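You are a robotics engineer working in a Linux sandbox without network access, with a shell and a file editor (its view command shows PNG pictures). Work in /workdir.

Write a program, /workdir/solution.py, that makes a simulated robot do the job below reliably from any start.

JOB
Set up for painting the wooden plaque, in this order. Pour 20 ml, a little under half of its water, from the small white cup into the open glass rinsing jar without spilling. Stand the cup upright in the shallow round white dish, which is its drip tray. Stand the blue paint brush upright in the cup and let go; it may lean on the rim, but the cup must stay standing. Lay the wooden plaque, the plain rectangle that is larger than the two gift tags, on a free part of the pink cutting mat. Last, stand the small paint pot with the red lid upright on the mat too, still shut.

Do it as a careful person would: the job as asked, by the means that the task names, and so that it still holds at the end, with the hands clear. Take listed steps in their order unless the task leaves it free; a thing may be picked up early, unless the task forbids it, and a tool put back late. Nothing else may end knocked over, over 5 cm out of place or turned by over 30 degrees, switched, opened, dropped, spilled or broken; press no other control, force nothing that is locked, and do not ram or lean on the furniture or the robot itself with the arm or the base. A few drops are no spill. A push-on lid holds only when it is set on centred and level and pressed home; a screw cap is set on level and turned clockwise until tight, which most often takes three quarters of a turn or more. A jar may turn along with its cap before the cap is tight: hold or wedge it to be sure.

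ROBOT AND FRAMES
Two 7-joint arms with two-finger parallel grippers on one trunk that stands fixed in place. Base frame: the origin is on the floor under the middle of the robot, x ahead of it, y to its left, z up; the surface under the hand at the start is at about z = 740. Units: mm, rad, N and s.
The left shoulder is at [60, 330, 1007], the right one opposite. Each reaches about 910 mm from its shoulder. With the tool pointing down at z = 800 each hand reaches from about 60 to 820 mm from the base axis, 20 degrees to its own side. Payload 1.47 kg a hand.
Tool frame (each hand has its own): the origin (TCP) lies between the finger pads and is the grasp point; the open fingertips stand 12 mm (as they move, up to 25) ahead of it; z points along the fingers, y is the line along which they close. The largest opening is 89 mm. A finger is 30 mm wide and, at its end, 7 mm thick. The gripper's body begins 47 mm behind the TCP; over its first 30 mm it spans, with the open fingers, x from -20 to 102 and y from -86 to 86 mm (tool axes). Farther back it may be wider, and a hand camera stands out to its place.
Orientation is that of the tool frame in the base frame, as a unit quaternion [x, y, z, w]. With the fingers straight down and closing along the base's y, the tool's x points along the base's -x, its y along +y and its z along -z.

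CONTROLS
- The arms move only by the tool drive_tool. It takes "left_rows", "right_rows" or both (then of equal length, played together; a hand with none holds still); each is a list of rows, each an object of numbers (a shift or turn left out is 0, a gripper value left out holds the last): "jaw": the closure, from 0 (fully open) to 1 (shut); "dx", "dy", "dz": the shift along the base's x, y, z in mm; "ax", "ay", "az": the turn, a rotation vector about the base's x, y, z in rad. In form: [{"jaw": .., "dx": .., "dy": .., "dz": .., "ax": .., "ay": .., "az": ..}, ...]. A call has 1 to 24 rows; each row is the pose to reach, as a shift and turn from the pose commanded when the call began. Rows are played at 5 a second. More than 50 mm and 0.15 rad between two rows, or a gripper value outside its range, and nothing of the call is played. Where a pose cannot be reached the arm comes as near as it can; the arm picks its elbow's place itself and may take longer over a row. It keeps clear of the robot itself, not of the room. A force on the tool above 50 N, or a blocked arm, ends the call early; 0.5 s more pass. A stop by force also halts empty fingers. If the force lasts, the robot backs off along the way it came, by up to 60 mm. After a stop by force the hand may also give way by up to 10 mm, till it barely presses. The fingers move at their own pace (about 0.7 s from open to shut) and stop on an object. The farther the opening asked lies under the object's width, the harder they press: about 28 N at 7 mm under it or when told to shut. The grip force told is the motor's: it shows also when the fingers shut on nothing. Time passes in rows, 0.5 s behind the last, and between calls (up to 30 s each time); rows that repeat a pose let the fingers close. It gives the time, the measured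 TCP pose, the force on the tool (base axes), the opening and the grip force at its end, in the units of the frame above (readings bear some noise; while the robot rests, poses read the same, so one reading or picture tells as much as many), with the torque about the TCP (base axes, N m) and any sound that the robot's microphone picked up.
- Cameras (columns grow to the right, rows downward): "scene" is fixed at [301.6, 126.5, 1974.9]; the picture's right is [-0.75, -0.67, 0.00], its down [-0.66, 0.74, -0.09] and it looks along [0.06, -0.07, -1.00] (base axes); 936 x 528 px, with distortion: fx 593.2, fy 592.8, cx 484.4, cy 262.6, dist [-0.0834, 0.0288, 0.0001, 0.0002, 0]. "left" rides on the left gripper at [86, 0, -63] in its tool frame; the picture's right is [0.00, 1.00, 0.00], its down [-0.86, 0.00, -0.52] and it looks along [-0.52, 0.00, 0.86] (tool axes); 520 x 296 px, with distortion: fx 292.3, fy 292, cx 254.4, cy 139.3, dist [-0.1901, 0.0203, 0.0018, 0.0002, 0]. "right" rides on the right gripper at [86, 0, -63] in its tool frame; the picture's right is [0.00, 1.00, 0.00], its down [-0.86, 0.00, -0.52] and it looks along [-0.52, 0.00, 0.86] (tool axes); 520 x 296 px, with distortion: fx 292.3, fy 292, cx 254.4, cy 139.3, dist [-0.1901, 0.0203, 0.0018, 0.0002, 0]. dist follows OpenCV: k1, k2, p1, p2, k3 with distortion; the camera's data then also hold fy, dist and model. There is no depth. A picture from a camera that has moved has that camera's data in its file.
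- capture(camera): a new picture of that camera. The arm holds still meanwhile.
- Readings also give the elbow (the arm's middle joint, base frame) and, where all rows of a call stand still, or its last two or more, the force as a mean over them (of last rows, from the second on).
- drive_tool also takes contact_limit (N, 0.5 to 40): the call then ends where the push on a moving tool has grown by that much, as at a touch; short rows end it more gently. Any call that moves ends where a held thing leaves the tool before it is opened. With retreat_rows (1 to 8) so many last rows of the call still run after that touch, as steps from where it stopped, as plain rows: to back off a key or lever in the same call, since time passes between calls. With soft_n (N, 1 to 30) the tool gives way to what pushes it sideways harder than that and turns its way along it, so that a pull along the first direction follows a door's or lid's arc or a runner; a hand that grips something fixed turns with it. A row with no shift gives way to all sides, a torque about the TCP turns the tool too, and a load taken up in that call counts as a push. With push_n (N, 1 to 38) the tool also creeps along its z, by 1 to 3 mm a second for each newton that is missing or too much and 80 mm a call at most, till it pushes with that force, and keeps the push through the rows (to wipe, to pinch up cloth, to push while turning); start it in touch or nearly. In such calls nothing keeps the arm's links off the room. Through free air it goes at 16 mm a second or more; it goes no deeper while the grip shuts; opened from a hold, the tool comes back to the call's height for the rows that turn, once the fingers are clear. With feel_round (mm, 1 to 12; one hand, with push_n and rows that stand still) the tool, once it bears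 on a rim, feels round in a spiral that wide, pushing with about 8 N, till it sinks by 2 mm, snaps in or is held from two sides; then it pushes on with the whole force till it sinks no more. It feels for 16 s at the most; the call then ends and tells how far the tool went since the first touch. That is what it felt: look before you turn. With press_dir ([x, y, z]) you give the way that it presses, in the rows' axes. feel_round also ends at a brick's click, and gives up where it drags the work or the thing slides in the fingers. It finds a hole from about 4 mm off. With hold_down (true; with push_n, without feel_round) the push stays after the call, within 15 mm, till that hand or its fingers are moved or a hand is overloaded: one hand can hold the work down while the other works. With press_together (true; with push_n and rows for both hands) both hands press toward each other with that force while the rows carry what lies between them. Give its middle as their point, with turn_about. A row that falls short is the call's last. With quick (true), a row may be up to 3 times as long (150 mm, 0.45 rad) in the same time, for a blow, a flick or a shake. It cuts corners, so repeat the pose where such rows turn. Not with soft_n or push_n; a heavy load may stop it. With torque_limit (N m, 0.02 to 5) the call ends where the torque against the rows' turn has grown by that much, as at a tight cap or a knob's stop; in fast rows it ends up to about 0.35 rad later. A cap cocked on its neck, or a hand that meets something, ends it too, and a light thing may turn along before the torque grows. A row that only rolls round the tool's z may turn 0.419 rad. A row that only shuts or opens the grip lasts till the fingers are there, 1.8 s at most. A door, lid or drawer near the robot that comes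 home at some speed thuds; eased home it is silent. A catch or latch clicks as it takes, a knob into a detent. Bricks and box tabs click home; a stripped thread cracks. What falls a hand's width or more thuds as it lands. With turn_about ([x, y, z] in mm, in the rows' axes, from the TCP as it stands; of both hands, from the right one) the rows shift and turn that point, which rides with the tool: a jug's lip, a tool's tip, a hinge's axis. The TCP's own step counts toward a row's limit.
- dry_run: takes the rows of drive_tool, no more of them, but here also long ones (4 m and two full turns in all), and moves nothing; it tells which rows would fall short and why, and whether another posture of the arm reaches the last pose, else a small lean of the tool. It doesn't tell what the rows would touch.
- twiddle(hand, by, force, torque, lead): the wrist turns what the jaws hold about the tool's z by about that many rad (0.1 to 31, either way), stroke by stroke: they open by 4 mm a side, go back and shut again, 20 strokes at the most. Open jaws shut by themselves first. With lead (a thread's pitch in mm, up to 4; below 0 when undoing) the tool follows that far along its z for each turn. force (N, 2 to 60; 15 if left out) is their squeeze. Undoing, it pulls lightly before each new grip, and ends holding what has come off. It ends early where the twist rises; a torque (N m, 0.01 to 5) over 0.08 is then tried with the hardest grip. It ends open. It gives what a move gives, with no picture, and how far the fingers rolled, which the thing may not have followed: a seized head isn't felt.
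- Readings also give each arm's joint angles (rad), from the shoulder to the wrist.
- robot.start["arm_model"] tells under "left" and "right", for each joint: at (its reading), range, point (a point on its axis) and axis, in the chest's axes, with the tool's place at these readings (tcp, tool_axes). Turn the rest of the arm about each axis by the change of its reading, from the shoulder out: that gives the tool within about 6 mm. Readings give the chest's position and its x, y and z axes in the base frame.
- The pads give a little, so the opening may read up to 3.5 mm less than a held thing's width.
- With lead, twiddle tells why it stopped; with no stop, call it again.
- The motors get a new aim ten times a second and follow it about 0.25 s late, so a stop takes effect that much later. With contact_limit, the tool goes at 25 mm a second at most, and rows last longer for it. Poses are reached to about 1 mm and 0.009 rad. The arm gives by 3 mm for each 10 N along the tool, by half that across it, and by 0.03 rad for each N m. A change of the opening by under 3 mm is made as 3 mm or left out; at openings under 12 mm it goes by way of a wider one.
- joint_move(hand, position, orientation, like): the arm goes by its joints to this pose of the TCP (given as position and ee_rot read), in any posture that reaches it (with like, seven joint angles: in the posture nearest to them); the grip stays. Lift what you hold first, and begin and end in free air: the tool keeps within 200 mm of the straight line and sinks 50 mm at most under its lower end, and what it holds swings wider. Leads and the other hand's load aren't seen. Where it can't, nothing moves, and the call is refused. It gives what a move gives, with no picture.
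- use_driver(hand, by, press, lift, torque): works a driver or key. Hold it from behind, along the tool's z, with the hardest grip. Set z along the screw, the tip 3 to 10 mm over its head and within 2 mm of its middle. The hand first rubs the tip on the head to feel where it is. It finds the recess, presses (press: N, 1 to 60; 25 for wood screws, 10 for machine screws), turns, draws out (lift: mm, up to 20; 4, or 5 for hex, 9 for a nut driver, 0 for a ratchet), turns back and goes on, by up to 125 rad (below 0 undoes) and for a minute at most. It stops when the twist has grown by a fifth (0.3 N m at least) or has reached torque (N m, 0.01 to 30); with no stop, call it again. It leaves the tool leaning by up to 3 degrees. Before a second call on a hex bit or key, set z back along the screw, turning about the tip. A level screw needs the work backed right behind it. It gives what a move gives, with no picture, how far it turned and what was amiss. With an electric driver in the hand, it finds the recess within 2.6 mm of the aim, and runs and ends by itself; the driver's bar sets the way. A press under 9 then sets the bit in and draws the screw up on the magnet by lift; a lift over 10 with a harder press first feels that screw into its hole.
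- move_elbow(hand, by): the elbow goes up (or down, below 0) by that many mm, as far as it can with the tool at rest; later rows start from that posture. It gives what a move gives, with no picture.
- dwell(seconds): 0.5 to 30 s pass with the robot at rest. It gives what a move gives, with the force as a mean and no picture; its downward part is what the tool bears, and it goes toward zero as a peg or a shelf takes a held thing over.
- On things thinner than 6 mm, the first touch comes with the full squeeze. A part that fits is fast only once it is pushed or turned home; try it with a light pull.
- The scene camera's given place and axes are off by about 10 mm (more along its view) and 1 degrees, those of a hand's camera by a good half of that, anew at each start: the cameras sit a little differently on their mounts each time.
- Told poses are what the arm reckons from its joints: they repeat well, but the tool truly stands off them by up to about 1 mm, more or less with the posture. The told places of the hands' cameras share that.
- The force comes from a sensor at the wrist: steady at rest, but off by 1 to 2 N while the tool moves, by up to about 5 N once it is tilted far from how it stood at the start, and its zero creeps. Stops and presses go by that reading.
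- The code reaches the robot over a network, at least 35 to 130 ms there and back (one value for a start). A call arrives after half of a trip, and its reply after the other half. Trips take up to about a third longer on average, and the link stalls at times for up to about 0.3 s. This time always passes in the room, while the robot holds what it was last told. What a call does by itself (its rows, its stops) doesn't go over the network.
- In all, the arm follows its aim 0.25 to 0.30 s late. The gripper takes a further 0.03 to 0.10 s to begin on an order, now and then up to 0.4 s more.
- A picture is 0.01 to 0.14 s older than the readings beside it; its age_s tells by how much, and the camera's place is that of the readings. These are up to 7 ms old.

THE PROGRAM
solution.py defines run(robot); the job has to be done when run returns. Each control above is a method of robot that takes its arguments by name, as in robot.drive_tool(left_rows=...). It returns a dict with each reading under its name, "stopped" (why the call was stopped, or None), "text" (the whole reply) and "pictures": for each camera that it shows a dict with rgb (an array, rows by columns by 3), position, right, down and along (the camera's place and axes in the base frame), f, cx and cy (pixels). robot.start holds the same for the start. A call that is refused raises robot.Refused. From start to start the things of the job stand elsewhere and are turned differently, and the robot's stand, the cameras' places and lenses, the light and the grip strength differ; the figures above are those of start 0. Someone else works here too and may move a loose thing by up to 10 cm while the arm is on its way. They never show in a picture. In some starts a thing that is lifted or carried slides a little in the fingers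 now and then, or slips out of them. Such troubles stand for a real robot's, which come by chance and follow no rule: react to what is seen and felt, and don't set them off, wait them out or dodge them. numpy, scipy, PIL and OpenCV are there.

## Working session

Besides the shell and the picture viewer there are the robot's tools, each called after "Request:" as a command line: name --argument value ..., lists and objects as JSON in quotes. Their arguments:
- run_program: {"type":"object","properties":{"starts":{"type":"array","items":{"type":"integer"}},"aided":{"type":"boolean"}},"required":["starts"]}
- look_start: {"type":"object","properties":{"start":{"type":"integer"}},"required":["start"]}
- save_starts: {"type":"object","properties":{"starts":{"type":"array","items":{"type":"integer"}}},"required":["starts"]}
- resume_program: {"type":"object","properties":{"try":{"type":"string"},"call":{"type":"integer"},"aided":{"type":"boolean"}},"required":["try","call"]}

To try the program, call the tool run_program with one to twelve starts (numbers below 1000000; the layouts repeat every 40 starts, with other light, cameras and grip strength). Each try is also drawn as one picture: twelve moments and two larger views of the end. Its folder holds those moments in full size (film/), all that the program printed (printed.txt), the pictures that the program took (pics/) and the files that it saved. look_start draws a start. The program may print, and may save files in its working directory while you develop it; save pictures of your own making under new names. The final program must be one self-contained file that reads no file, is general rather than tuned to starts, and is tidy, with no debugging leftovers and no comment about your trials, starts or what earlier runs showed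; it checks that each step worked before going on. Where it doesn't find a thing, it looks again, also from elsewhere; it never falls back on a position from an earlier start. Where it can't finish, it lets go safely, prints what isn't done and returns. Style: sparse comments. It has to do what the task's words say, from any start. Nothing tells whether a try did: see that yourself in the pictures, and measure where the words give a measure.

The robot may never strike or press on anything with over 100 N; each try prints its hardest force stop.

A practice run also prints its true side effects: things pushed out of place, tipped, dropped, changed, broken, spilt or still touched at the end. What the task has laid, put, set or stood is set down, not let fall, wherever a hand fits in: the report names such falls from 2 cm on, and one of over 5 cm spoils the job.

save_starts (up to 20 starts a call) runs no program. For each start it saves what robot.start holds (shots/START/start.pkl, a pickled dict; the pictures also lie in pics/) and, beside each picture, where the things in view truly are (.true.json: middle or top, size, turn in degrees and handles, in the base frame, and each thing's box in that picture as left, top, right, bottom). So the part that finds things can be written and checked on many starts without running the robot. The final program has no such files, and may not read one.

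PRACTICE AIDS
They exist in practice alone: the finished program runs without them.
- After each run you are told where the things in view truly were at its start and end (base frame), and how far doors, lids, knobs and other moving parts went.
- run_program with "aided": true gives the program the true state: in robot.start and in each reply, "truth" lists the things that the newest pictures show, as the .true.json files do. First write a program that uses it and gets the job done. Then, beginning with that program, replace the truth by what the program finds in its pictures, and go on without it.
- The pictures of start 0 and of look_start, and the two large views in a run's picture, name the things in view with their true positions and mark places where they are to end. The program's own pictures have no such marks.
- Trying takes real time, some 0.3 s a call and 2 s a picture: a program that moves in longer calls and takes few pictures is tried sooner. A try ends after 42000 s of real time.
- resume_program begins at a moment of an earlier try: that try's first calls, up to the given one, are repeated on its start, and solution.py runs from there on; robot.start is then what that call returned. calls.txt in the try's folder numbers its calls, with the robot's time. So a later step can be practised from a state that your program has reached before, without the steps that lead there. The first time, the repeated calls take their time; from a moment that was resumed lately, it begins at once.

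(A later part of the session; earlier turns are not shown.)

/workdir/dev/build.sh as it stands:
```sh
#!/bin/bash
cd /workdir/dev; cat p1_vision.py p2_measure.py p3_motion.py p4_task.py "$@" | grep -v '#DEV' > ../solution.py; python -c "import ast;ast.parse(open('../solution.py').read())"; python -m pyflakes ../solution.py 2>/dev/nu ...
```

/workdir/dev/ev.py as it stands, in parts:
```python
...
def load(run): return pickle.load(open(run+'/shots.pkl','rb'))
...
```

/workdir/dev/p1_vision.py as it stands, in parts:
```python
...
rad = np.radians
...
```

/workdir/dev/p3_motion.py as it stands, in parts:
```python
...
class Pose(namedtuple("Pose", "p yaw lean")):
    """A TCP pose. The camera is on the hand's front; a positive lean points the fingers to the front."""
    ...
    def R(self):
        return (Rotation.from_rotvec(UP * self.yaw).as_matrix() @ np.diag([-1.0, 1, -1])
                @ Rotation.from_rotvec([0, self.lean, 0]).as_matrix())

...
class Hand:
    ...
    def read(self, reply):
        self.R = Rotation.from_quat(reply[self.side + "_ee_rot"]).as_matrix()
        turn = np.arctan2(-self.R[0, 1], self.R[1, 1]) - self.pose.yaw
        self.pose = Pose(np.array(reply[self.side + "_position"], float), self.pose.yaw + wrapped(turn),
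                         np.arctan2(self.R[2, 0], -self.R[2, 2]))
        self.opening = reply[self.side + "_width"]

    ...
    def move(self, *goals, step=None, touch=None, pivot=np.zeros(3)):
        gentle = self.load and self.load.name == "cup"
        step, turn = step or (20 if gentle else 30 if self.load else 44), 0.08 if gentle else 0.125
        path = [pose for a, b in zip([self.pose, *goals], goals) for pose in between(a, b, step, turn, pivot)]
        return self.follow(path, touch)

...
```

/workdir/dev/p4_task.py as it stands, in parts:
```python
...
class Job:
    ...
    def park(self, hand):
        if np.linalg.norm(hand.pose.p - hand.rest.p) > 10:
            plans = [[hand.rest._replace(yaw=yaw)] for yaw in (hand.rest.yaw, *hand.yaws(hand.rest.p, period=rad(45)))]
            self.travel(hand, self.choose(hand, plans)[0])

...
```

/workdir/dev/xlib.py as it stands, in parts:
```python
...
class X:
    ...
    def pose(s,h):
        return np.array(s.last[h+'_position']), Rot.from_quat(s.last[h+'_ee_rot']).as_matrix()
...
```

```bash
cd /workdir; cut -c1-260 runs/010_start0/log.txt | grep -v "drive\|note(" | head -120
```

```text
   0.0 > survey( L)
   0.0  > park( R)
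   0.0   choose = [<[ 300 -500 1087] y-90 l0>]
   5.9  pic 0 left
   9.0  pic 1 left
  12.3  pic 2 left
  16.3  pic 3 left
  20.4  pic 4 left
  23.2  pic 5 left
  23.2  calibrate = [-0.3  4.3 15.2 -0.   0.  -0. ]
  23.2 > survey( R)
  23.2  > park( L)
  23.2   choose = [<[ 300  500 1087] y90 l0>]
  40.9  pic 6 right
  43.2  pic 7 right
  46.5  pic 8 right
  49.6  pic 9 right
  53.7  pic 10 right
  55.8  pic 11 right
  55.8  calibrate = [-0.4 -1.9  0.9  0.  -0.   0. ]
  55.8 > pour()
  55.8  > park( L)
  55.8  > locate( R jar)
  55.8   choose = [<[364 -29 962] y-20 l20>]
  68.6   pic 12 right
  68.6  < locate = S([349.6 -24.2 825. ] a0 s0.97)
  68.6  > locate( R cup)
  68.6   choose = [<[ 316 -399  937] y-90 l20>]
  73.6   pic 13 right
  73.6  < locate = S([ 315.5 -384.2  800. ] a0 s1.00)
  73.6  > read_level( R S([ 315.5 -384.2  800. ] a0 s1.00))
  73.6   choose = [<[ 316 -401  852] y-90 l0>]
  76.0   pic 14 right
  76.0   water_depth = 16.20
  76.0   choose = [<[ 316 -410  849] y-90 l10>]
  77.4   pic 15 right
  77.4   water_depth = 16.11
  77.4  < read_level = [16.16 S([ 315.8 -384.4  800. ] a0 s1.00)]
  77.4  > take( R cup S([ 315.8 -384.4  800. ] a0 s1.00))
  77.4   choose = [<[ 316 -388  859] y-90 l40> <[ 316 -388  779] y-90 l40>]
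  79.4   pic 16 right
  86.9  < take = [ 315.8 -384.7  800. ]
  86.9   pic 17 right
  86.9   fit_held_rim = [[ 316.  -384.7  801.1] 0.68 0.64]
  86.9  cup_in_hand( R) = [ 18.4   0.2 -14.7]
  88.4   pic 18 right cup of clean water@[ 316. -385.  800.] tilt0 yaw142.0 rel[-1.8 -0.1  9.4]
  88.4   fit_held_rim = [[ 316.3 -385.1  831.2] 0.68 0.64]
  88.4  cup_in_hand( R) = [ 18.4   0.2 -14.5]
  88.4  tilt_to_leave = 0.56
  88.4  > tip_cup( R 0.56)
  88.4   choose = [<[349 -89 878] y-90 l40> <[349 -39 868] y-90 l40> <[349 -47 875] y-90 l8>]
  93.4    pic 19 right cup of clean water@[349. -83. 870.] tilt1 yaw142.0 rel[-0.7 -0.1  8.9]
  93.4    fit_held_rim = [[349.5 -83.3 900.5] 0.69 0.63]
  93.4   cup_in_hand( R) = [ 18.5   0.5 -14.8]
  93.4    pic 20 right
  93.4   still_there( R jar S([349.6 -24.2 825. ] a0 s0.97)) = [349.8 -25.  825. ]
 104.1   pic 21 right cup of clean water@[349. -34. 860.] tilt1 yaw141.0 rel[-0.8 -0.1  9.4]
 104.1   fit_held_rim = [[349.4 -34.5 890.8] 0.69 0.63]
 104.1  cup_in_hand( R) = [ 18.5   0.3 -14.6]
 104.1 > stand_cup()
 104.1  > locate( R dish)
 104.1   choose = [<[ 520 -260  888] y-90 l40>]
 107.9   pic 22 right cup of clean water@[ 519. -255.  880.] tilt0 yaw142.0 rel[-1.4 -0.1  9.5]
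 107.9  < locate = S([ 519.9 -200.5  764. ] a0 s0.77)
 107.9   pic 23 right
 107.9   fit_held_rim = [[ 519.9 -256.4  910.9] 0.67 0.64]
 107.9  cup_in_hand( R) = [ 17.4   0.8 -15.1]
 107.9  choose = [<[ 519 -204  835] y-90 l40> <[ 519 -204  785] y-90 l40>]
 110.8   pic 24 right cup of clean water@[ 519. -200.  827.] tilt0 yaw141.0 rel[-1.4 -0.2  9.1]
 110.8  still_there( R dish S([ 519.9 -200.5  764. ] a0 s0.77)) = [ 520.  -200.8  764. ]
 110.8   pic 25 right
 110.8   fit_held_rim = [[ 519.4 -199.9  858. ] 0.67 0.64]
 110.8  cup_in_hand( R) = [ 18.7   0.1 -14.6]
 110.8  > set_down( R <[ 520 -206  785] y-90 l40>)
 117.3  > locate( R cup)
 117.3   choose = [<[ 520 -216  945] y-90 l20>]
 119.3   pic 26 right cup of clean water@[ 521. -201.  778.] tilt0 yaw142.0
 119.3  < locate = S([ 520.6 -201.7  808. ] a0 s1.00)
 119.3  > read_level( R S([ 520.6 -201.7  808. ] a0 s1.00))
 119.3   choose = [<[ 521 -218  860] y-90 l0>]
 123.0   pic 27 right
 123.0   water_depth = 16.35
 123.0   choose = [<[ 521 -227  857] y-90 l10>]
 124.4   pic 28 right
 124.4   water_depth = 16.13
 124.4  < read_level = [16.24 S([ 520.9 -201.9  808. ] a0 s1.00)]
 124.4 > stand_brush()
 124.4  > park( L)
 124.4  > locate( R brush)
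 124.4   choose = [<[362 163 881] y-90 l20>]
 128.2   pic 29 right
 128.2  < locate = S([359.  175.9 744.5] a212 s1.00)
 128.2  > take( R brush S([359.  175.9 744.5] a212 s1.00))
 128.2    dry no: right hand would fall short: row 2, 3, 4, 5 (row 2: joint 1 at its end (1 is at the shoulder); short by 3.0 mm and 0.419 rad; another posture of the arm reaches the last pose)
 128.2    dry no: right hand would fall short: row 2, 3, 4, 5 (row 2: joint 1 at its end (1 is at the shoulder); short by 4.0 mm and 0.471 rad; another posture of the arm reaches the last pose)
 128.2    dry no: right hand would fall short: row 2, 3, 4, 5 (row 2: joint 1 at its end (1 is at the shoulder); short by 3.0 mm and 0.367 rad; another posture of the arm reaches the last pose)
 128.2    dry no: right hand would fall short: row 2, 3, 4, 5 (row 2: joint 1 at its end (1 is at the shoulder); short by 6.0 mm and 0.471 rad; another posture of the arm reaches the last pose)
 128.2    dry no: right hand would fall short: row 2, 3, 4, 5 (row 2: joint 1 at its end (1 is at the shoulder); short by 3.0 mm and 0.332 rad; another posture of the arm reaches the last pose)
 128.2    dry no: right hand would fall short: row 2, 3, 4, 5 (row 2: joint 1 at its end (1 is at the shoulder); short by 4.0 mm and 0.401 rad; another posture of the arm reaches the last pose)
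 128.2    dry no: right hand would fall short: row 2, 3, 4, 5 (row 2: joint 1 at its end (1 is at the shoulder); short by 5.0 mm and 0.506 rad; another posture of the arm reaches the last pose)
 128.2    dry no: right hand would fall short: row 2, 3, 4, 5 (row 2: joint 1 at its end (1 is at the shoulder); short by 6.0 mm and 0.524 rad; another posture of the arm reaches the last pose)
 128.2    dry no: right hand would fall short: row 2, 3, 4, 5 (row 2: joint 1 at its end (1 is at the shoulder); short by 3.0 mm and 0.401 rad; another posture of the arm reaches the last pose)
 128.2    dry no: right hand would fall short: row 2, 3, 4, 5 (row 2: joint 1 at its end (1 is at the shoulder); short by 3.0 mm and 0.279 rad; another posture of the arm reaches the last pose)
 128.2    dry no: right hand would fall short: row 2, 3, 4, 5 (row 2: joint 1 at its end (1 is at the shoulder); short by 4.0 mm and 0.559 rad; another posture of the arm reaches the last pose)
 128.2    dry no: right hand would fall short: row 2, 3, 4, 5 (row 2: joint 1 at its end (1 is at the shoulder); short by 5.0 mm and 0.401 rad; another posture of the arm reaches the last pose)
 128.2    dry no: right hand would fall short: row 2, 3, 4, 5 (row 2: joint 1 at its end (1 is at the shoulder); short by 5.0 mm and 0.454 rad; another posture of the arm reaches the last pose)
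 128.2    dry no: right hand would fall short: row 2, 3, 4, 5 (row 2: joint 1 at its end (1 is at the shoulder); short by 3.0 mm and 0.262 rad; another posture of the arm reaches the last pose)
 128.2    dry no: right hand would fall short: row 2, 3, 4, 5 (row 2: joint 1 at its end (1 is at the shoulder); short by 6.0 mm and 0.559 rad; no clear posture reaches the last pose from here; it does with the tool turned by [0.244, -0.052, -0.087
 128.2    dry no: right hand would fall short: row 2, 3, 4, 5 (row 2: joint 1 at its end (1 is at the shoulder); short by 4.0 mm and 0.332 rad; another posture of the arm reaches the last pose)
 128.2    dry no: right hand would fall short: row 2, 3, 4, 5 (row 2: joint 1 at its end (1 is at the shoulder); short by 5.0 mm and 0.454 rad; another posture of the arm reaches the last pose)
 128.2    dry no: right hand would fall short: row 2, 3, 4, 5 (row 2: joint 1 at its end (1 is at the shoulder); short by 5.0 mm and 0.489 rad; another posture of the arm reaches the last pose)
 128.2    dry no: right hand would fall short: row 2, 3, 4, 5 (row 2: joint 1 at its end (1 is at the shoulder); short by 4.0 mm and 0.576 rad; another posture of the arm reaches the last pose)
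 128.2    dry no: right hand would fall short: row 2, 3, 4, 5 (row 2: joint 1 at its end (1 is at the shoulder); short by 3.0 mm and 0.332 rad; another posture of the arm reaches the last pose)
 128.2    dry no: right hand would fall short: row 2, 3, 4, 5 (row 2: joint 1 at its end (1 is at the shoulder); short by 3.0 mm and 0.192 rad; another posture of the arm reaches the last pose)
 128.2    dry no: right hand would fall short: row 2, 3, 4, 5 (row 2: joint 1 at its end (1 is at the shoulder); short by 6.0 mm and 0.611 rad; another posture of the arm reaches the last pose)
 128.2    dry no: right hand would fall short: row 2, 3, 4, 5 (row 2: joint 1 at its end (1 is at the shoulder); short by 5.0 mm and 0.314 rad; another posture of the arm reaches the last pose)
 128.2    dry no: right hand would fall short: row 2, 3, 4, 5 (row 2: joint 1 at its end (1 is at the shoulder); short by 4.0 mm and 0.628 rad; another posture of the arm reaches the last pose)
 128.2    dry no: right hand would fall short: row 2, 3, 4, 5 (row 2: joint 1 at its end (1 is at the shoulder); short by 4.0 mm and 0.541 rad; another posture of the arm reaches the last pose)
 128.2    dry no: right hand would fall short: row 2, 3, 4, 5 (row 2: joint 1 at its end (1 is at the shoulder); short by 4.0 mm and 0.244 rad; another posture of the arm reaches the last pose)
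 128.2    dry no: right hand would fall short: row 2, 3, 4, 5 (row 2: joint 1 at its end (1 is at the shoulder); short by 7.0 mm and 0.628 rad; no clear posture reaches the last pose from here; it does with the tool turned by [0.244, -0.017, -0.087
```

```bash
cd /workdir; grep "drive" runs/010_start0/log.txt | cut -c1-150 | head -52; grep -n "note(" runs/010_start0/log.txt | head -6 | cut -c1-250; python - <<'E'
import pickle
s=pickle.load(open('/workdir/shots/0/start.pkl','rb')); print(s['arm_model']['left'])
E
```

```text
   3.7   drive R 14  [ 299.9 -499.9 1086.5] w 88.8 j [ 0.6 -0.9 -0.7  2.2 -0.5  1.7 -1.5] 
   5.9  drive L 6  [ 377.9  383.2 1042.1] w 88.8 j [ 1.3 -0.5 -1.3  1.9 -0.2  1.9 -2.6] 
   9.0  drive L 8  [ 381.3   59.8 1041.5] w 88.8 j [ 2.6 -0.4 -1.9  1.6 -0.   1.8 -2.3] 
  12.3  drive L 13  [430.6 180.8 981.4] w 88.8 j [ 2.1  0.6 -2.2  2.3  1.   1.4 -2.1] 
  16.3  drive L 12  [462.9 182.3 965.3] w 88.8 j [ 1.9  1.  -1.9  2.2  1.   1.5 -0.7] 
  20.4  drive L 17  [345.3 235.3 959.3] w 88.8 j [ 2.5  0.9 -2.3  2.6  0.6  1.3 -2.5] 
  23.2  drive L 6  [ 558.   198.9 1010.7] w 88.8 j [ 2.4 -0.4 -1.9  1.7 -0.4  1.4 -2.3] 
  38.0   drive L 12  [ 301.2  500.1 1086.9] w 88.8 j [ 1.8  0.7 -2.7  2.2  0.3  1.6 -2.6] 
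  40.9  drive R 11  [ 378.3 -384.3 1042.2] w 88.8 j [ 1.5 -0.8 -1.3  1.9 -0.4  2.  -2.4] 
  43.2  drive R 8  [ 380.2  -59.2 1040.5] w 88.8 j [ 2.6 -0.6 -1.7  1.6 -0.2  1.8 -2.2] 
  46.5  drive R 13  [ 430.3 -181.   982. ] w 88.8 j [ 1.2 -0.6 -1.   2.4  0.   0.9 -1.3] 
  49.6  drive R 12  [ 463.  -183.2  964.9] w 88.8 j [ 0.7 -0.2 -0.4  2.3 -0.1  1.   0.2] 
  53.7  drive R 17  [ 345.2 -235.6  959.6] w 88.8 j [ 1.  -0.7 -0.6  2.6 -0.4  1.2 -1.6] 
  55.8  drive R 6  [ 559.1 -200.3 1010.3] w 88.8 j [ 1.1  0.3 -1.1  1.7  0.3  1.4 -2.8] 
  68.6   drive R 8  [363.8 -29.3 962.2] w 88.8 j [ 1.5  0.  -0.9  2.   0.3  1.3 -2.3] 
  73.6   drive R 11  [ 315.6 -399.4  937.1] w 88.8 j [ 0.5 -0.9 -0.9  2.6 -0.4  1.3 -1.6] 
  76.0   drive R 3  [ 315.3 -399.9  852. ] w 88.8 j [ 0.5 -0.7 -0.8  2.9 -0.6  1.  -1.3] 
  77.4   drive R 3  [ 317.1 -410.3  848.3] w 88.8 j [ 0.5 -0.8 -1.   2.8 -0.6  0.9 -1.5] 
  79.4   drive R 6  [ 315.8 -387.9  859.4] w 88.8 j [ 0.7 -0.9 -1.4  2.7 -0.3  1.1 -1.8] 
  80.5   drive R 1  [ 315.9 -387.9  858.2] w 74.8 j [ 0.7 -0.9 -1.4  2.7 -0.3  1.1 -1.8] 
  81.3   drive R 1  [ 315.  -388.3  859.4] w 74.8 j [ 0.7 -0.9 -1.4  2.7 -0.3  1.1 -1.8] 
  85.2   drive R 6 4 [ 315.9 -389.2  777.9] w 74.8 j [ 0.9 -0.9 -1.8  2.7 -0.4  0.9 -1.9] 
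  86.9   drive R 1  [ 315.8 -389.2  778. ] w 38.8 j [ 0.9 -0.9 -1.8  2.7 -0.4  0.9 -1.9] 
  88.4  drive R 4  [ 316.1 -389.7  808.3] w 38.8 j [ 0.8 -0.9 -1.6  2.7 -0.4  1.  -1.9] 
  93.4   drive R 20  [349.1 -88.1 877.3] w 38.8 j [ 1.5 -0.7 -1.2  2.8  0.1  0.3 -1.3] 10s
  97.1   drive R 15  [349.9 -48.8 875.4] w 38.8 j [ 1.5 -0.2 -0.8  2.5 -0.   0.7 -0.8] 24s
 102.5   drive R 24  [349.5 -47.6 875.2] w 38.8 j [ 1.5 -0.2 -0.8  2.5 -0.1  0.7 -0.8] 26s
 104.1   drive R 5  [349.1 -39.4 867.7] w 38.8 j [ 1.8 -0.6 -1.3  2.8  0.3  0.2 -1.3] 12s
 107.9   drive R 15  [ 519.1 -260.   888.2] w 38.8 j [ 1.7 -0.7 -1.7  2.2  0.   0.8 -1.6] 25s
 110.8  drive R 6  [ 519.2 -204.8  834.8] w 38.8 j [ 1.9 -0.7 -1.9  2.3  0.   0.6 -1.6] 
 112.0   drive R 2  [ 520.3 -205.5  800. ] w 38.8 j [ 2.  -0.8 -2.   2.3 -0.   0.5 -1.6] 
 113.7   drive R 6 3 [ 521.  -205.4  788.2] w 38.8 j [ 2.1 -0.8 -2.   2.3 -0.1  0.5 -1.6] F [-0.6, 1.2, 1.0] stopped in row 5 (right hand): the force 
 114.7   drive R 1  [ 519.4 -205.8  788.3] w 60.4 j [ 2.  -0.8 -2.   2.3 -0.1  0.5 -1.6] 
 116.1   drive R 4  [ 519.6 -206.1  848.3] w 60.4 j [ 1.9 -0.7 -1.8  2.3 -0.   0.6 -1.6] 
 117.3   drive R 1  [ 519.4 -205.8  848.2] w 88.8 j [ 1.9 -0.7 -1.8  2.3 -0.   0.6 -1.6] 
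 119.3   drive R 6  [ 521.4 -215.7  945.4] w 88.8 j [ 1.8 -0.4 -1.6  2.1 -0.   0.9 -1.4] 
 123.0   drive R 5  [ 520.7 -217.6  860.2] w 88.8 j [ 2.3 -0.4 -2.   2.2 -0.4  0.9 -1. ] 
 124.4   drive R 3  [ 521.4 -226.9  856.1] w 88.8 j [ 2.1 -0.4 -1.9  2.2 -0.3  0.8 -1.2] 
 128.2   drive R 11  [361.5 161.9 881.7] w 88.8 j [ 3.1 -0.6 -2.   2.  -0.6  0.6 -0.2] 
 131.4  drive L 1  [ 301.5  499.9 1086.9] w 88.8 j [ 1.8  0.7 -2.7  2.2  0.3  1.6 -2.6] 
 132.2  drive R 1  [362.3 161.3 881.1] w 88.8 j [ 3.1 -0.6 -2.   2.  -0.6  0.6 -0.2] 
 137.9  drive R 21  [ 300.4 -499.1 1086.9] w 88.8 j [ 1.3 -1.5 -0.6  2.1 -0.9  2.3 -1. ] 
 142.9   drive R 21  [358.2 160.9 882. ] w 88.8 j [ 3.1 -0.6 -2.   2.  -0.6  0.6 -0.2] 
 146.0  drive L 1  [ 301.6  499.9 1086.8] w 88.8 j [ 1.8  0.7 -2.6  2.2  0.3  1.6 -2.6] 
 147.6  drive R 1  [357.9 160.2 880.8] w 88.8 j [ 3.1 -0.6 -2.   2.  -0.6  0.6 -0.2] 
 152.5  drive R 21  [ 299.4 -499.8 1087.8] w 88.8 j [ 1.3 -1.5 -0.6  2.1 -0.9  2.3 -1. ] 
 158.2   drive R 21  [360.  160.1 881.1] w 88.8 j [ 3.1 -0.6 -2.   2.  -0.6  0.6 -0.2] 
 161.9  drive L 1  [ 300.8  500.5 1086.9] w 88.8 j [ 1.8  0.7 -2.7  2.2  0.3  1.6 -2.6] 
 162.7  drive R 1  [360.1 160.1 881.1] w 88.8 j [ 3.1 -0.6 -2.   2.  -0.6  0.6 -0.2] 
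 167.6  drive R 21  [ 299.2 -500.3 1087.1] w 88.8 j [ 1.3 -1.5 -0.6  2.1 -0.9  2.3 -1. ] 
 172.4   drive R 21  [358.4 161.9 881.5] w 88.8 j [ 3.1 -0.6 -2.   2.  -0.6  0.6 -0.2] 
 175.3  drive L 1  [ 301.   500.2 1086.8] w 88.8 j [ 1.8  0.7 -2.7  2.2  0.3  1.6 -2.6] 
18:  23.2  note( ) = {brush:S([359.7 177.6 744.5] a212 s1.00),plaque:S([390.7 422.9 746. ] a37 s1.00)}
19:  23.2  note( ) = {jar:S([350.2 -23.  825. ] a0 s0.93),brush:S([361.  178.  744.5] a212 s0.87),pot:S([509.6   1.  782. ] a0 s0.95)}
20:  23.2  note( ) = {brush:S([359.2 176.8 744.5] a212 s1.00)}
21:  23.2  note( ) = {jar:S([350.4 -23.5 825. ] a0 s0.76),brush:S([358.1 175.8 744.5] a212 s1.00)}
22:  23.2  note( ) = {}
23:  23.2  note( ) = {}
{'at': [1.4193, -0.45413, -0.82955, 2.04657, -0.33318, 1.42227, -2.44748], 'range': [[-3.05433, 3.05433], [-2.02458, 2.05949], [-3.05433, 3.05433], [-0.05236, 3.15905], [-3.05433, 3.05433], [-1.65806, 3.10669], [-3.05433, 3.05433]], 'point': [[60.0, 330.0, 0.0], [60.0, 330.0, 0.0], [40.6, 457.0, 263.3], [83.7, 431.4, 278.9], [368.5, 227.2, 300.5], [368.5, 227.2, 300.5], [426.9, 178.5, 203.5]], 'axis': [[0.0, 0.0, -1.0], [0.9885, 0.1509, 0.0], [0.0662, -0.4336, -0.8987], [0.5675, 0.7572, -0.3235], [-0.7599, 0.6329, 0.1483], [0.64, 0.7684, -0.0001], [0.0003, -0.0002, 1.0]], 'slides': [False, False, False, False, False, False, False], 'tcp': [426.9, 178.6, 53.7], 'tool_axes': [[-1.0, 0.0004, 0.0003], [0.0004, 1.0, 0.0002], [-0.0003, 0.0002, -1.0]]}
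```

```bash
cd /workdir/dev; cat > t6.py <<'E'
def run(robot):
    np.set_printoptions(precision=1, suppress=True, linewidth=200)
    out=open('log.txt','w')
    job=Job(robot); R,L=job.right,job.left
    def J(tag):
        r=robot.dwell(seconds=.5); R.read(r); print(tag,R.pose.p,round(np.degrees(R.pose.yaw)),np.array(r['right_joint angles']),np.array(r['right_elbow']),r['time_s'],file=out)
    def go(p,y,l):
        try: R.move(Pose(np.array(p,float),rad(y),rad(l)))
        except Snag as e: print(e,file=out)
        J('go')
    def el(by):
        try: r=robot.move_elbow(hand='right',by=by); print('  ',r['stopped'],r['text'][:150].replace('\n','|'),file=out)
        except robot.Refused as e: print('ref',e,file=out)
        J('el')
    job.park(L)
    J('start'); go([316,-390,880],-90,40); go([520,-205,860],-90,40); go([520,-217,880],-90,0); go([361,162,900],-90,20)
    el(200); el(200)
    go([361,162,900],32,30); go([361,162,800],32,30); go([361,162,900],32,30); go([500,-200,950],-40,30); go([500,-200,870],-40,-42)
    el(200); go([300,-400,900],-90,40); el(200); go([220,200,900],-200,30); el(200); go([220,200,800],-200,30)
    print(robot.dwell(seconds=.5)['text'],file=out)
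E
./build.sh t6.py
```

```text
(no output)
```

Request:
run_program --starts '[0]'

```text
start 0: the program ran to its end; ended at 54 s after 38 calls; force stops 0; side effects: none; picture: runs/011_start0/film.png
truly, at the start (base frame, mm): cup of clean water middle [316.0, -384.0, 770.0], turned 141.0 degrees; rinsing jar middle [350.0, -24.0, 782.0], turned 100.0 degrees; bead dish middle [520.0, -200.0, 752.0], turned -90.0 degrees; paint brush middle [360.0, 177.0, 745.0], turned -148.0 degrees; water cup top [316.0, -384.0, 744.0], turned 141.0 degrees; wooden plaque middle [391.0, 422.0, 743.0], turned 37.0 degrees; pink cutting mat top [750.0, 300.0, 742.0], turned -90.0 degrees; paint pot middle [510.0, 0.0, 760.0], turned -90.0 degrees; paint pot lid middle [510.0, 0.0, 776.0], turned -90.0 degrees; wooden gift tag middle [615.0, -200.0, 741.0], turned -96.0 degrees; wooden gift tag middle [610.0, -295.0, 741.0], turned -85.0 degrees; paper folding stick middle [635.0, -75.0, 743.0], turned -4.0 degrees; paper strip middle [650.0, 36.0, 740.0], its own corners [[552.0, 72.0, 740.0], [745.0, -10.0, 740.0], [749.0, -1.0, 740.0], [556.0, 81.0, 740.0]], 100% lying open; glue stick cap middle [755.0, -65.0, 816.0], turned -90.0 degrees
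truly, at the end (base frame, mm): cup of clean water middle [316.0, -384.0, 770.0], turned 141.0 degrees; rinsing jar middle [350.0, -24.0, 782.0], turned 100.0 degrees; bead dish middle [520.0, -200.0, 752.0], turned -90.0 degrees; paint brush middle [360.0, 177.0, 745.0], turned -148.0 degrees; water cup top [316.0, -384.0, 744.0], turned 141.0 degrees; wooden plaque middle [391.0, 422.0, 743.0], turned 37.0 degrees; pink cutting mat top [750.0, 300.0, 742.0], turned -90.0 degrees; paint pot middle [510.0, 0.0, 760.0], turned -90.0 degrees; wooden gift tag middle [610.0, -295.0, 741.0], turned -85.0 degrees; paint pot lid middle [510.0, 0.0, 776.0], turned -90.0 degrees; wooden gift tag middle [615.0, -200.0, 741.0], turned -96.0 degrees; paper folding stick middle [635.0, -75.0, 743.0], turned -4.0 degrees
```

```bash
cd /workdir; cat runs/011_start0/log.txt | cut -c1-200
```

```text
start [ 421.7 -190.1 1083.2] 0 [ 1.4 -0.5 -0.8  2.  -0.4  1.5 -2.4] [  82.1 -444.  1281.1] 4.5
go [ 316.5 -389.8  880.4] -90 [ 0.6 -0.8 -1.3  2.7 -0.2  1.1 -1.9] [ -79.  -490.9 1216. ] 9.1
go [ 519.3 -205.7  859.5] -90 [ 1.9 -0.7 -1.8  2.3  0.   0.7 -1.6] [ 171. -502. 1223.] 12.2
go [ 520.2 -216.5  880.2] -90 [ 2.3 -0.3 -2.   2.1 -0.3  0.9 -1.1] [ 164.1 -375.2 1281.9] 15.0
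go [361.1 161.7 899.7] -90 [ 3.1 -0.6 -2.   2.  -0.5  0.6 -0.3] [ 235.3 -296.1 1245.9] 18.7
   None time_s: 19.6|left_position: [299.6, 500.2, 1086.7]|left_ee_rot: [0.708, -0.706, -0.001, 0.0]|left_ft_force: [0.0, 0.2, 0.1]|left_torque: [-0.04, -0.01
el [361.2 161.7 899.8] -90 [ 3.1 -0.6 -2.   2.  -0.5  0.6 -0.3] [ 235.3 -296.1 1245.9] 20.7
   None time_s: 21.6|left_position: [299.6, 500.2, 1086.7]|left_ee_rot: [0.708, -0.706, -0.001, 0.0]|left_ft_force: [0.1, 0.1, 0.4]|left_torque: [-0.02, 0.0, 
el [361.2 161.6 899.8] -90 [ 3.1 -0.6 -2.   2.  -0.5  0.6 -0.3] [ 235.3 -296.1 1245.9] 22.6
the right arm fell short
go [362.5 161.2 900.4] -29 [ 3.1 -1.2 -1.6  1.6 -0.8  1.3 -1.2] [ 339.  -301.  1107.9] 26.3
the right arm fell short
go [362.8 161.2 899.4] -29 [ 3.1 -1.3 -1.6  1.6 -0.9  1.4 -1.2] [ 342.  -299.9 1095.9] 28.2
the right arm fell short
go [362.6 160.5 899.4] -28 [ 3.1 -1.3 -1.6  1.6 -0.9  1.4 -1.2] [ 342.  -299.9 1095.9] 30.1
go [ 500.4 -200.2  949.8] -40 [ 2.2 -1.3 -1.4  1.7 -0.7  1.7 -1.6] [ 260.9 -530.9 1095.1] 33.5
go [ 500.2 -199.7  869.9] -40 [ 2.2 -0.8 -1.5  2.4 -1.6  1.5 -0.9] [ 230.9 -461.1 1211.9] 37.5
   None time_s: 39.1|left_position: [299.6, 500.2, 1086.7]|left_ee_rot: [0.708, -0.706, -0.001, 0.0]|left_ft_force: [0.1, 0.4, 0.0]|left_torque: [-0.05, 0.01,
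el [ 499.6 -199.6  870.3] -40 [ 2.4 -0.1 -1.9  2.4 -1.2  0.9 -1. ] [ 132.2 -326.9 1296.1] 40.1
go [ 300.3 -400.3  900.2] -90 [ 2.   0.3 -2.7  2.6  0.6  1.4 -2.6] [  60.1 -274.  1299. ] 44.7
   None time_s: 45.6|left_position: [299.7, 500.1, 1086.7]|left_ee_rot: [0.708, -0.706, -0.001, 0.0]|left_ft_force: [0.0, 0.1, -0.1]|left_torque: [-0.01, -0.0
el [ 300.3 -400.3  900.2] -90 [ 2.   0.3 -2.7  2.6  0.6  1.4 -2.6] [  60.1 -274.  1299. ] 46.7
the right arm fell short
go [ 282.9 -268.8  900. ] -114 [ 2.3  1.2 -2.7  3.1  1.1  1.6 -2.1] [ -84. -116. 1156.] 49.1
   None time_s: 50.3|left_position: [299.7, 500.2, 1086.8]|left_ee_rot: [0.708, -0.706, -0.001, 0.0]|left_ft_force: [0.0, 0.1, 0.0]|left_torque: [-0.02, -0.01
el [ 282.6 -269.   899.9] -114 [ 2.6  1.1 -2.9  3.1  0.9  1.3 -1.9] [-134.9 -191.  1183.1] 51.4
the right arm fell short
go [ 282.5 -267.7  899. ] -114 [ 2.6  1.1 -2.9  3.1  0.9  1.3 -1.9] [-138.  -189.9 1179.9] 53.3
time_s: 54.4
left_position: [299.6, 500.2, 1086.7]
left_ee_rot: [0.708, -0.706, -0.001, 0.0]
left_ft_force: [0.2, 0.1, 0.1]
left_mean force: [0.07, 0.06, 0.04]
left_torque: [-0.03, 0.02, -0.01]
left_width: 88.8
left_grip_force: 0.0
left_joint angles: [0.545, -0.937, -0.667, 2.208, -0.531, 1.731, -1.552]
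left_elbow: [-104.1, 468.0, 1213.9]
right_position: [282.6, -267.7, 899.0]
right_ee_rot: [0.795, 0.512, 0.273, -0.174]
right_ft_force: [-0.5, 1.3, 0.8]
right_mean force: [-0.29, 1.26, 0.86]
right_torque: [-0.22, -0.02, -0.08]
right_width: 88.8
right_grip_force: 0.0
right_joint angles: [2.578, 1.124, -2.904, 3.11, 0.913, 1.319, -1.932]
right_elbow: [-138.0, -189.9, 1179.9]
chest position: [-0.2, -0.1, 1007.0]
chest axes: [[1.0, 0.0, 0.0], [0.0, 1.0, 0.0], [0.0, 0.0, 1.0]]
```

```bash
cd /workdir/dev; cat > t6.py <<'E'
def run(robot):
    np.set_printoptions(precision=1, suppress=True, linewidth=200)
    out=open('log.txt','w')
    job=Job(robot); R,L=job.right,job.left
    def J(tag,h=R):
        r=robot.dwell(seconds=.5); h.read(r); print(tag,h.pose.p,round(np.degrees(h.pose.yaw)),round(np.degrees(h.pose.lean)),np.array(r[h.side+'_joint angles']),np.array(r[h.side+'_elbow']),r['time_s'],file=out)
    def go(p,y,l,h=R):
        try: h.move(Pose(np.array(p,float),rad(y),rad(l)))
        except Snag as e: print(e,file=out)
        J('go',h)
    def jm(p,y,l,h=R):
        pose=Pose(np.array(p,float),rad(y),rad(l)); d=pose.p-h.shoulder; az=np.arctan2(d[1],d[0])
        like=[-h.sign*az,0,0,2.0,0,1.4,h.sign*(pose.yaw-az)-np.pi]
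        try:
            r=robot.joint_move(hand=h.side,position=pose.p.tolist(),orientation=Rotation.from_matrix(pose.R).as_quat().tolist(),like=[float(x) for x in like]); h.pose=pose
        except robot.Refused as e: print('ref',e,file=out)
        J('jm',h)
    jm([330,480,1060],60,0,L)
    jm([400,-330,1040],-90,0)
    go([316,-390,880],-90,40); go([350,-40,880],-90,40); go([350,-47,875],-90,-25); go([350,-40,880],-90,40); go([520,-205,860],-90,40); go([520,-217,880],-90,0); go([361,162,900],-90,20)
    go([361,162,900],32,30); go([361,162,800],32,30); go([361,162,900],32,30); go([500,-200,950],-40,30); go([500,-200,870],-40,-42)
    go([500,-200,1040],-40,-42); jm([400,-330,1040],-90,0)
    go([300,-400,900],-90,40); go([220,200,900],-200,30); go([220,200,800],-200,30); go([220,200,900],-200,30); go([400,-450,950],-100,30); go([400,-450,870],-70,-42)
    go([400,-450,1040],-70,-42); jm([400,-330,1040],-90,0)
    go([216,-122,880],-90,20); go([216,-122,880],-281,30); go([216,-122,790],-281,30);  go([216,-122,900],-281,30); go([330,-350,900],-100,30); go([330,-350,870],-60,-42)
    go([330,-350,1040],-60,-42); jm([330,-480,1060],-60,0)
    go([300,400,900],90,20,L); go([300,400,790],200,0,L); go([620,80,790],180,0,L); go([410,-50,900],90,20,L); go([410,-50,790],120,0,L); go([620,420,790],90,0,L)
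E
./build.sh t6.py
```

```text
(no output)
```

Request:
run_program --starts '[0]' --aided true

```text
start 0: the program ran to its end; ended at 137 s after 77 calls; force stops 0; side effects: water jar tipped; spilled 174 ml or g; water jar was pushed out of place; something was spilt; picture: runs/012_start0/film.png
truly, at the start (base frame, mm): cup of clean water middle [316.0, -384.0, 770.0], turned 141.0 degrees; rinsing jar middle [350.0, -24.0, 782.0], turned 100.0 degrees; bead dish middle [520.0, -200.0, 752.0], turned -90.0 degrees; paint brush middle [360.0, 177.0, 745.0], turned -148.0 degrees; water cup top [316.0, -384.0, 744.0], turned 141.0 degrees; wooden plaque middle [391.0, 422.0, 743.0], turned 37.0 degrees; pink cutting mat top [750.0, 300.0, 742.0], turned -90.0 degrees; paint pot middle [510.0, 0.0, 760.0], turned -90.0 degrees; paint pot lid middle [510.0, 0.0, 776.0], turned -90.0 degrees; wooden gift tag middle [615.0, -200.0, 741.0], turned -96.0 degrees; wooden gift tag middle [610.0, -295.0, 741.0], turned -85.0 degrees; paper folding stick middle [635.0, -75.0, 743.0], turned -4.0 degrees; paper strip middle [650.0, 36.0, 740.0], its own corners [[552.0, 72.0, 740.0], [745.0, -10.0, 740.0], [749.0, -1.0, 740.0], [556.0, 81.0, 740.0]], 100% lying open; glue stick cap middle [755.0, -65.0, 816.0], turned -90.0 degrees
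truly, at the end (base frame, mm): cup of clean water middle [316.0, -384.0, 770.0], turned 141.0 degrees; rinsing jar middle [425.0, -86.0, 36.0], turned -163.0 degrees; bead dish middle [520.0, -200.0, 752.0], turned -90.0 degrees; paint brush middle [359.0, 184.0, 745.0], turned -156.0 degrees; water cup top [316.0, -384.0, 744.0], turned 141.0 degrees; wooden plaque middle [391.0, 422.0, 743.0], turned 37.0 degrees; pink cutting mat top [750.0, 300.0, 742.0], turned -90.0 degrees; paint pot middle [510.0, 0.0, 760.0], turned -90.0 degrees; steel ruler middle [751.0, 471.0, 742.0], turned 179.0 degrees; perforated card middle [743.0, 296.0, 744.0], its own corners [[672.0, 399.0, 742.0], [664.0, 199.0, 742.0], [814.0, 193.0, 742.0], [822.0, 393.0, 742.0]], 100% lying open; cutting mat middle [750.0, 300.0, 741.0], turned -90.0 degrees; perforated card middle [645.0, 735.0, 742.0], its own corners [[567.0, 832.0, 740.0], [574.0, 632.0, 740.0], [724.0, 638.0, 740.0], [717.0, 837.0, 740.0]], 100% lying open; postcard middle [805.0, 720.0, 740.0], its own corners [[767.0, 801.0, 740.0], [744.0, 655.0, 742.0], [843.0, 639.0, 740.0], [866.0, 785.0, 740.0]], 100% lying open; paper scrap middle [945.0, 585.0, 741.0], its own corners [[910.0, 599.0, 740.0], [973.0, 559.0, 742.0], [981.0, 571.0, 742.0], [917.0, 611.0, 740.0]], 100% lying open; punch drawer middle [989.0, 470.0, 748.0], slid to 0.0 (shut 0.0, open 92.0); paper strip middle [650.0, 36.0, 740.0], its own corners [[552.0, 72.0, 740.0], [745.0, -10.0, 740.0], [749.0, -1.0, 740.0], [556.0, 81.0, 740.0]], 100% lying open
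truly, parts that move: punch drawer slides from 0 (shut) to 92 (open) mm: 0 at the start, 0 to 0 on the way, 0 at the end
```

```bash
cd /workdir; cat runs/012_start0/log.txt | cut -c1-200
```

```text
jm [ 329.8  479.9 1060. ] 60 0 [-0.3 -0.6 -0.2  2.3 -0.1  1.4 -2.5] [ -60.   307.9 1279.2] 3.8
jm [ 399.9 -329.7 1040. ] -90 0 [ 0.  -0.5 -0.   2.3 -0.   1.3 -1.6] [ -26.9 -332.1 1292.1] 7.2
go [ 315.8 -390.6  879.9] -90 40 [ 0.  -0.3 -0.7  2.6  0.4  1.2 -2.4] [   6.9 -363.9 1297.9] 10.1
go [350.6 -39.9 880.1] -90 40 [ 0.7 -0.2 -0.1  2.7  1.2  0.6 -2. ] [  55.9 -337.  1305. ] 14.3
go [349.  -47.1 874.5] -90 -25 [ 0.6  0.2  0.3  2.1 -0.3  1.3 -0.5] [ 134.1 -259.1 1286.2] 18.8
go [350.3 -39.8 880.3] -90 40 [ 0.6 -0.2 -0.   2.7  1.2  0.6 -2. ] [  54.8 -335.9 1305. ] 22.6
go [ 519.9 -205.2  860.2] -90 40 [ 0.3  0.2 -0.3  2.2  1.   1.  -2.2] [ 173.9 -311.  1281.2] 25.5
go [ 519.8 -216.6  880. ] -90 0 [ 0.6  0.1 -0.3  2.2  0.1  0.9 -1.4] [ 142.1 -297.9 1291.1] 28.5
go [361.4 161.7 899.5] -90 19 [ 1.   0.3 -0.   2.   0.3  0.6 -0.8] [ 128.9 -225.9 1276.9] 32.1
go [361.  161.7 899.9] 32 30 [ 0.8  1.   0.3  0.8 -0.   1.9 -2.7] [ 236.1 -122.  1126.8] 37.4
go [360.8 162.9 800.8] 32 30 [ 0.8  1.   0.2  1.  -0.   1.6 -2.7] [ 241.  -117.9 1112.1] 39.6
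go [361.  161.1 899.6] 32 30 [ 0.8  1.   0.3  0.8  0.   1.9 -2.7] [ 235.1 -123.1 1130. ] 41.9
go [ 499.7 -200.3  949.8] -40 30 [ 0.2  0.3 -0.1  1.8  0.4  1.5 -2.5] [ 183.9 -314.  1276.8] 45.8
go [ 500.6 -199.6  870.1] -40 -42 [ 0.4  0.   0.1  2.4 -1.1  0.8 -1. ] [ 117.  -299.  1297.9] 49.6
go [ 500.  -200.3 1039.6] -40 -42 [ 0.4 -0.3  0.1  2.3 -0.8  1.  -1.5] [  35.9 -332.8 1303.7] 52.1
jm [ 400.2 -329.6 1040. ] -90 0 [ 0.  -0.5 -0.   2.3 -0.   1.3 -1.6] [ -27.  -331.9 1291.9] 55.6
go [ 299.6 -400.   900. ] -90 40 [-0.  -0.4 -0.7  2.6  0.3  1.3 -2.3] [ -22.1 -362.  1291. ] 58.6
the right arm fell short
go [ 280.  -241.5  901. ] -119 37 [ 0.6 -2.  -1.3  3.2 -1.1  1.4 -0.4] [-128.  -529.   891.1] 63.6
the right arm fell short
go [ 280.7 -239.6  901.1] -120 37 [ 0.6 -2.  -1.3  3.2 -1.1  1.4 -0.4] [-127.  -531.1  892.1] 65.4
the right arm fell short
go [ 281.4 -236.8  901.2] -120 37 [ 0.7 -2.  -1.3  3.2 -1.1  1.4 -0.3] [-119.9 -537.8  893. ] 67.3
go [ 399.8 -449.9  950.1] -100 30 [ 1.1 -1.5 -1.2  2.3 -0.8  1.6 -1. ] [ -24.1 -613.9 1032.9] 70.2
go [ 399.9 -450.   870.3] -70 -42 [ 1.3 -1.  -1.2  2.8 -1.6  1.6 -0.9] [  46. -576. 1173.] 74.0
go [ 400.7 -450.3 1039.8] -70 -42 [ 1.3 -1.1 -0.8  2.5 -1.3  1.9 -1.2] [  25.  -565.8 1183.8] 76.6
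jm [ 400.  -330.2 1039.7] -90 0 [ 0.  -0.5 -0.   2.3 -0.   1.3 -1.6] [ -26.9 -332.1 1292.1] 79.9
go [ 215.7 -122.4  880.1] -90 20 [ 0.5 -0.9  0.3  3.1  0.7  0.9 -1.3] [-129.  -417.  1220.2] 83.1
go [ 215.9 -121.4  879.8] -281 30 [ 0.9 -0.2  0.1  2.5 -0.1  1.3  2.9] [  57.1 -322.  1305.1] 91.8
go [ 215.7 -122.7  790. ] -281 30 [ 0.9  0.1  0.2  2.6 -0.2  1.   3. ] [  94.9 -272.9 1297.1] 94.2
go [ 216.1 -122.4  900.3] -281 30 [ 0.9 -0.2  0.2  2.5 -0.1  1.4  2.9] [  47.  -332.1 1304. ] 96.6
the right arm fell short
go [ 279.1 -245.8  901. ] -181 30 [ 1.6 -2.  -0.8  3.2 -1.3  2.   1.4] [ 113.  -608.   915.9] 101.4
go [ 330.  -350.2  870.2] -60 -42 [ 1.7 -1.4 -1.1  2.9 -1.5  2.1 -0.7] [ 136.8 -608.1 1081.1] 107.1
go [ 330.  -350.4 1039.4] -60 -42 [ 1.8 -1.3 -0.6  2.6 -1.1  2.3 -0.9] [ 145.9 -588.  1128.9] 109.6
jm [ 329.6 -480.4 1059.9] -60 0 [-0.3 -0.6 -0.2  2.3 -0.1  1.4 -2.5] [ -59.8 -308.2 1279. ] 113.8
go [299.8 400.4 899.9] 90 20 [-0.3 -0.6 -0.2  2.8  0.2  1.1 -2.2] [ -55.8  305.1 1280. ] 116.7
go [300.6 399.4 790.1] 200 0 [-0.7 -0.4  0.6  3.   0.4  0.6 -0.2] [  19.   258.1 1293.1] 121.6
go [619.3  80.3 789.8] 180 0 [-0.1  0.8  0.7  1.6 -0.6  1.   0.8] [ 303.   319.9 1179. ] 125.4
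go [410.7 -49.9 900.7] 90 20 [-0.6  0.7  1.5  2.2 -0.6  0.7 -0.4] [ 239.1  394.9 1235.2] 129.7
the left arm fell short
go [412.  -57.6 803.2] 120 0 [-0.   0.6  0.9  2.  -0.7  0.9  0.2] [ 261.   293.1 1223. ] 132.5
the left arm fell short
go [618.1 427.3 776.6] 90 0 [-0.9  0.8  0.9  1.8 -0.8  0.9 -1.3] [ 235.9  493.  1184.3] 137.0
```

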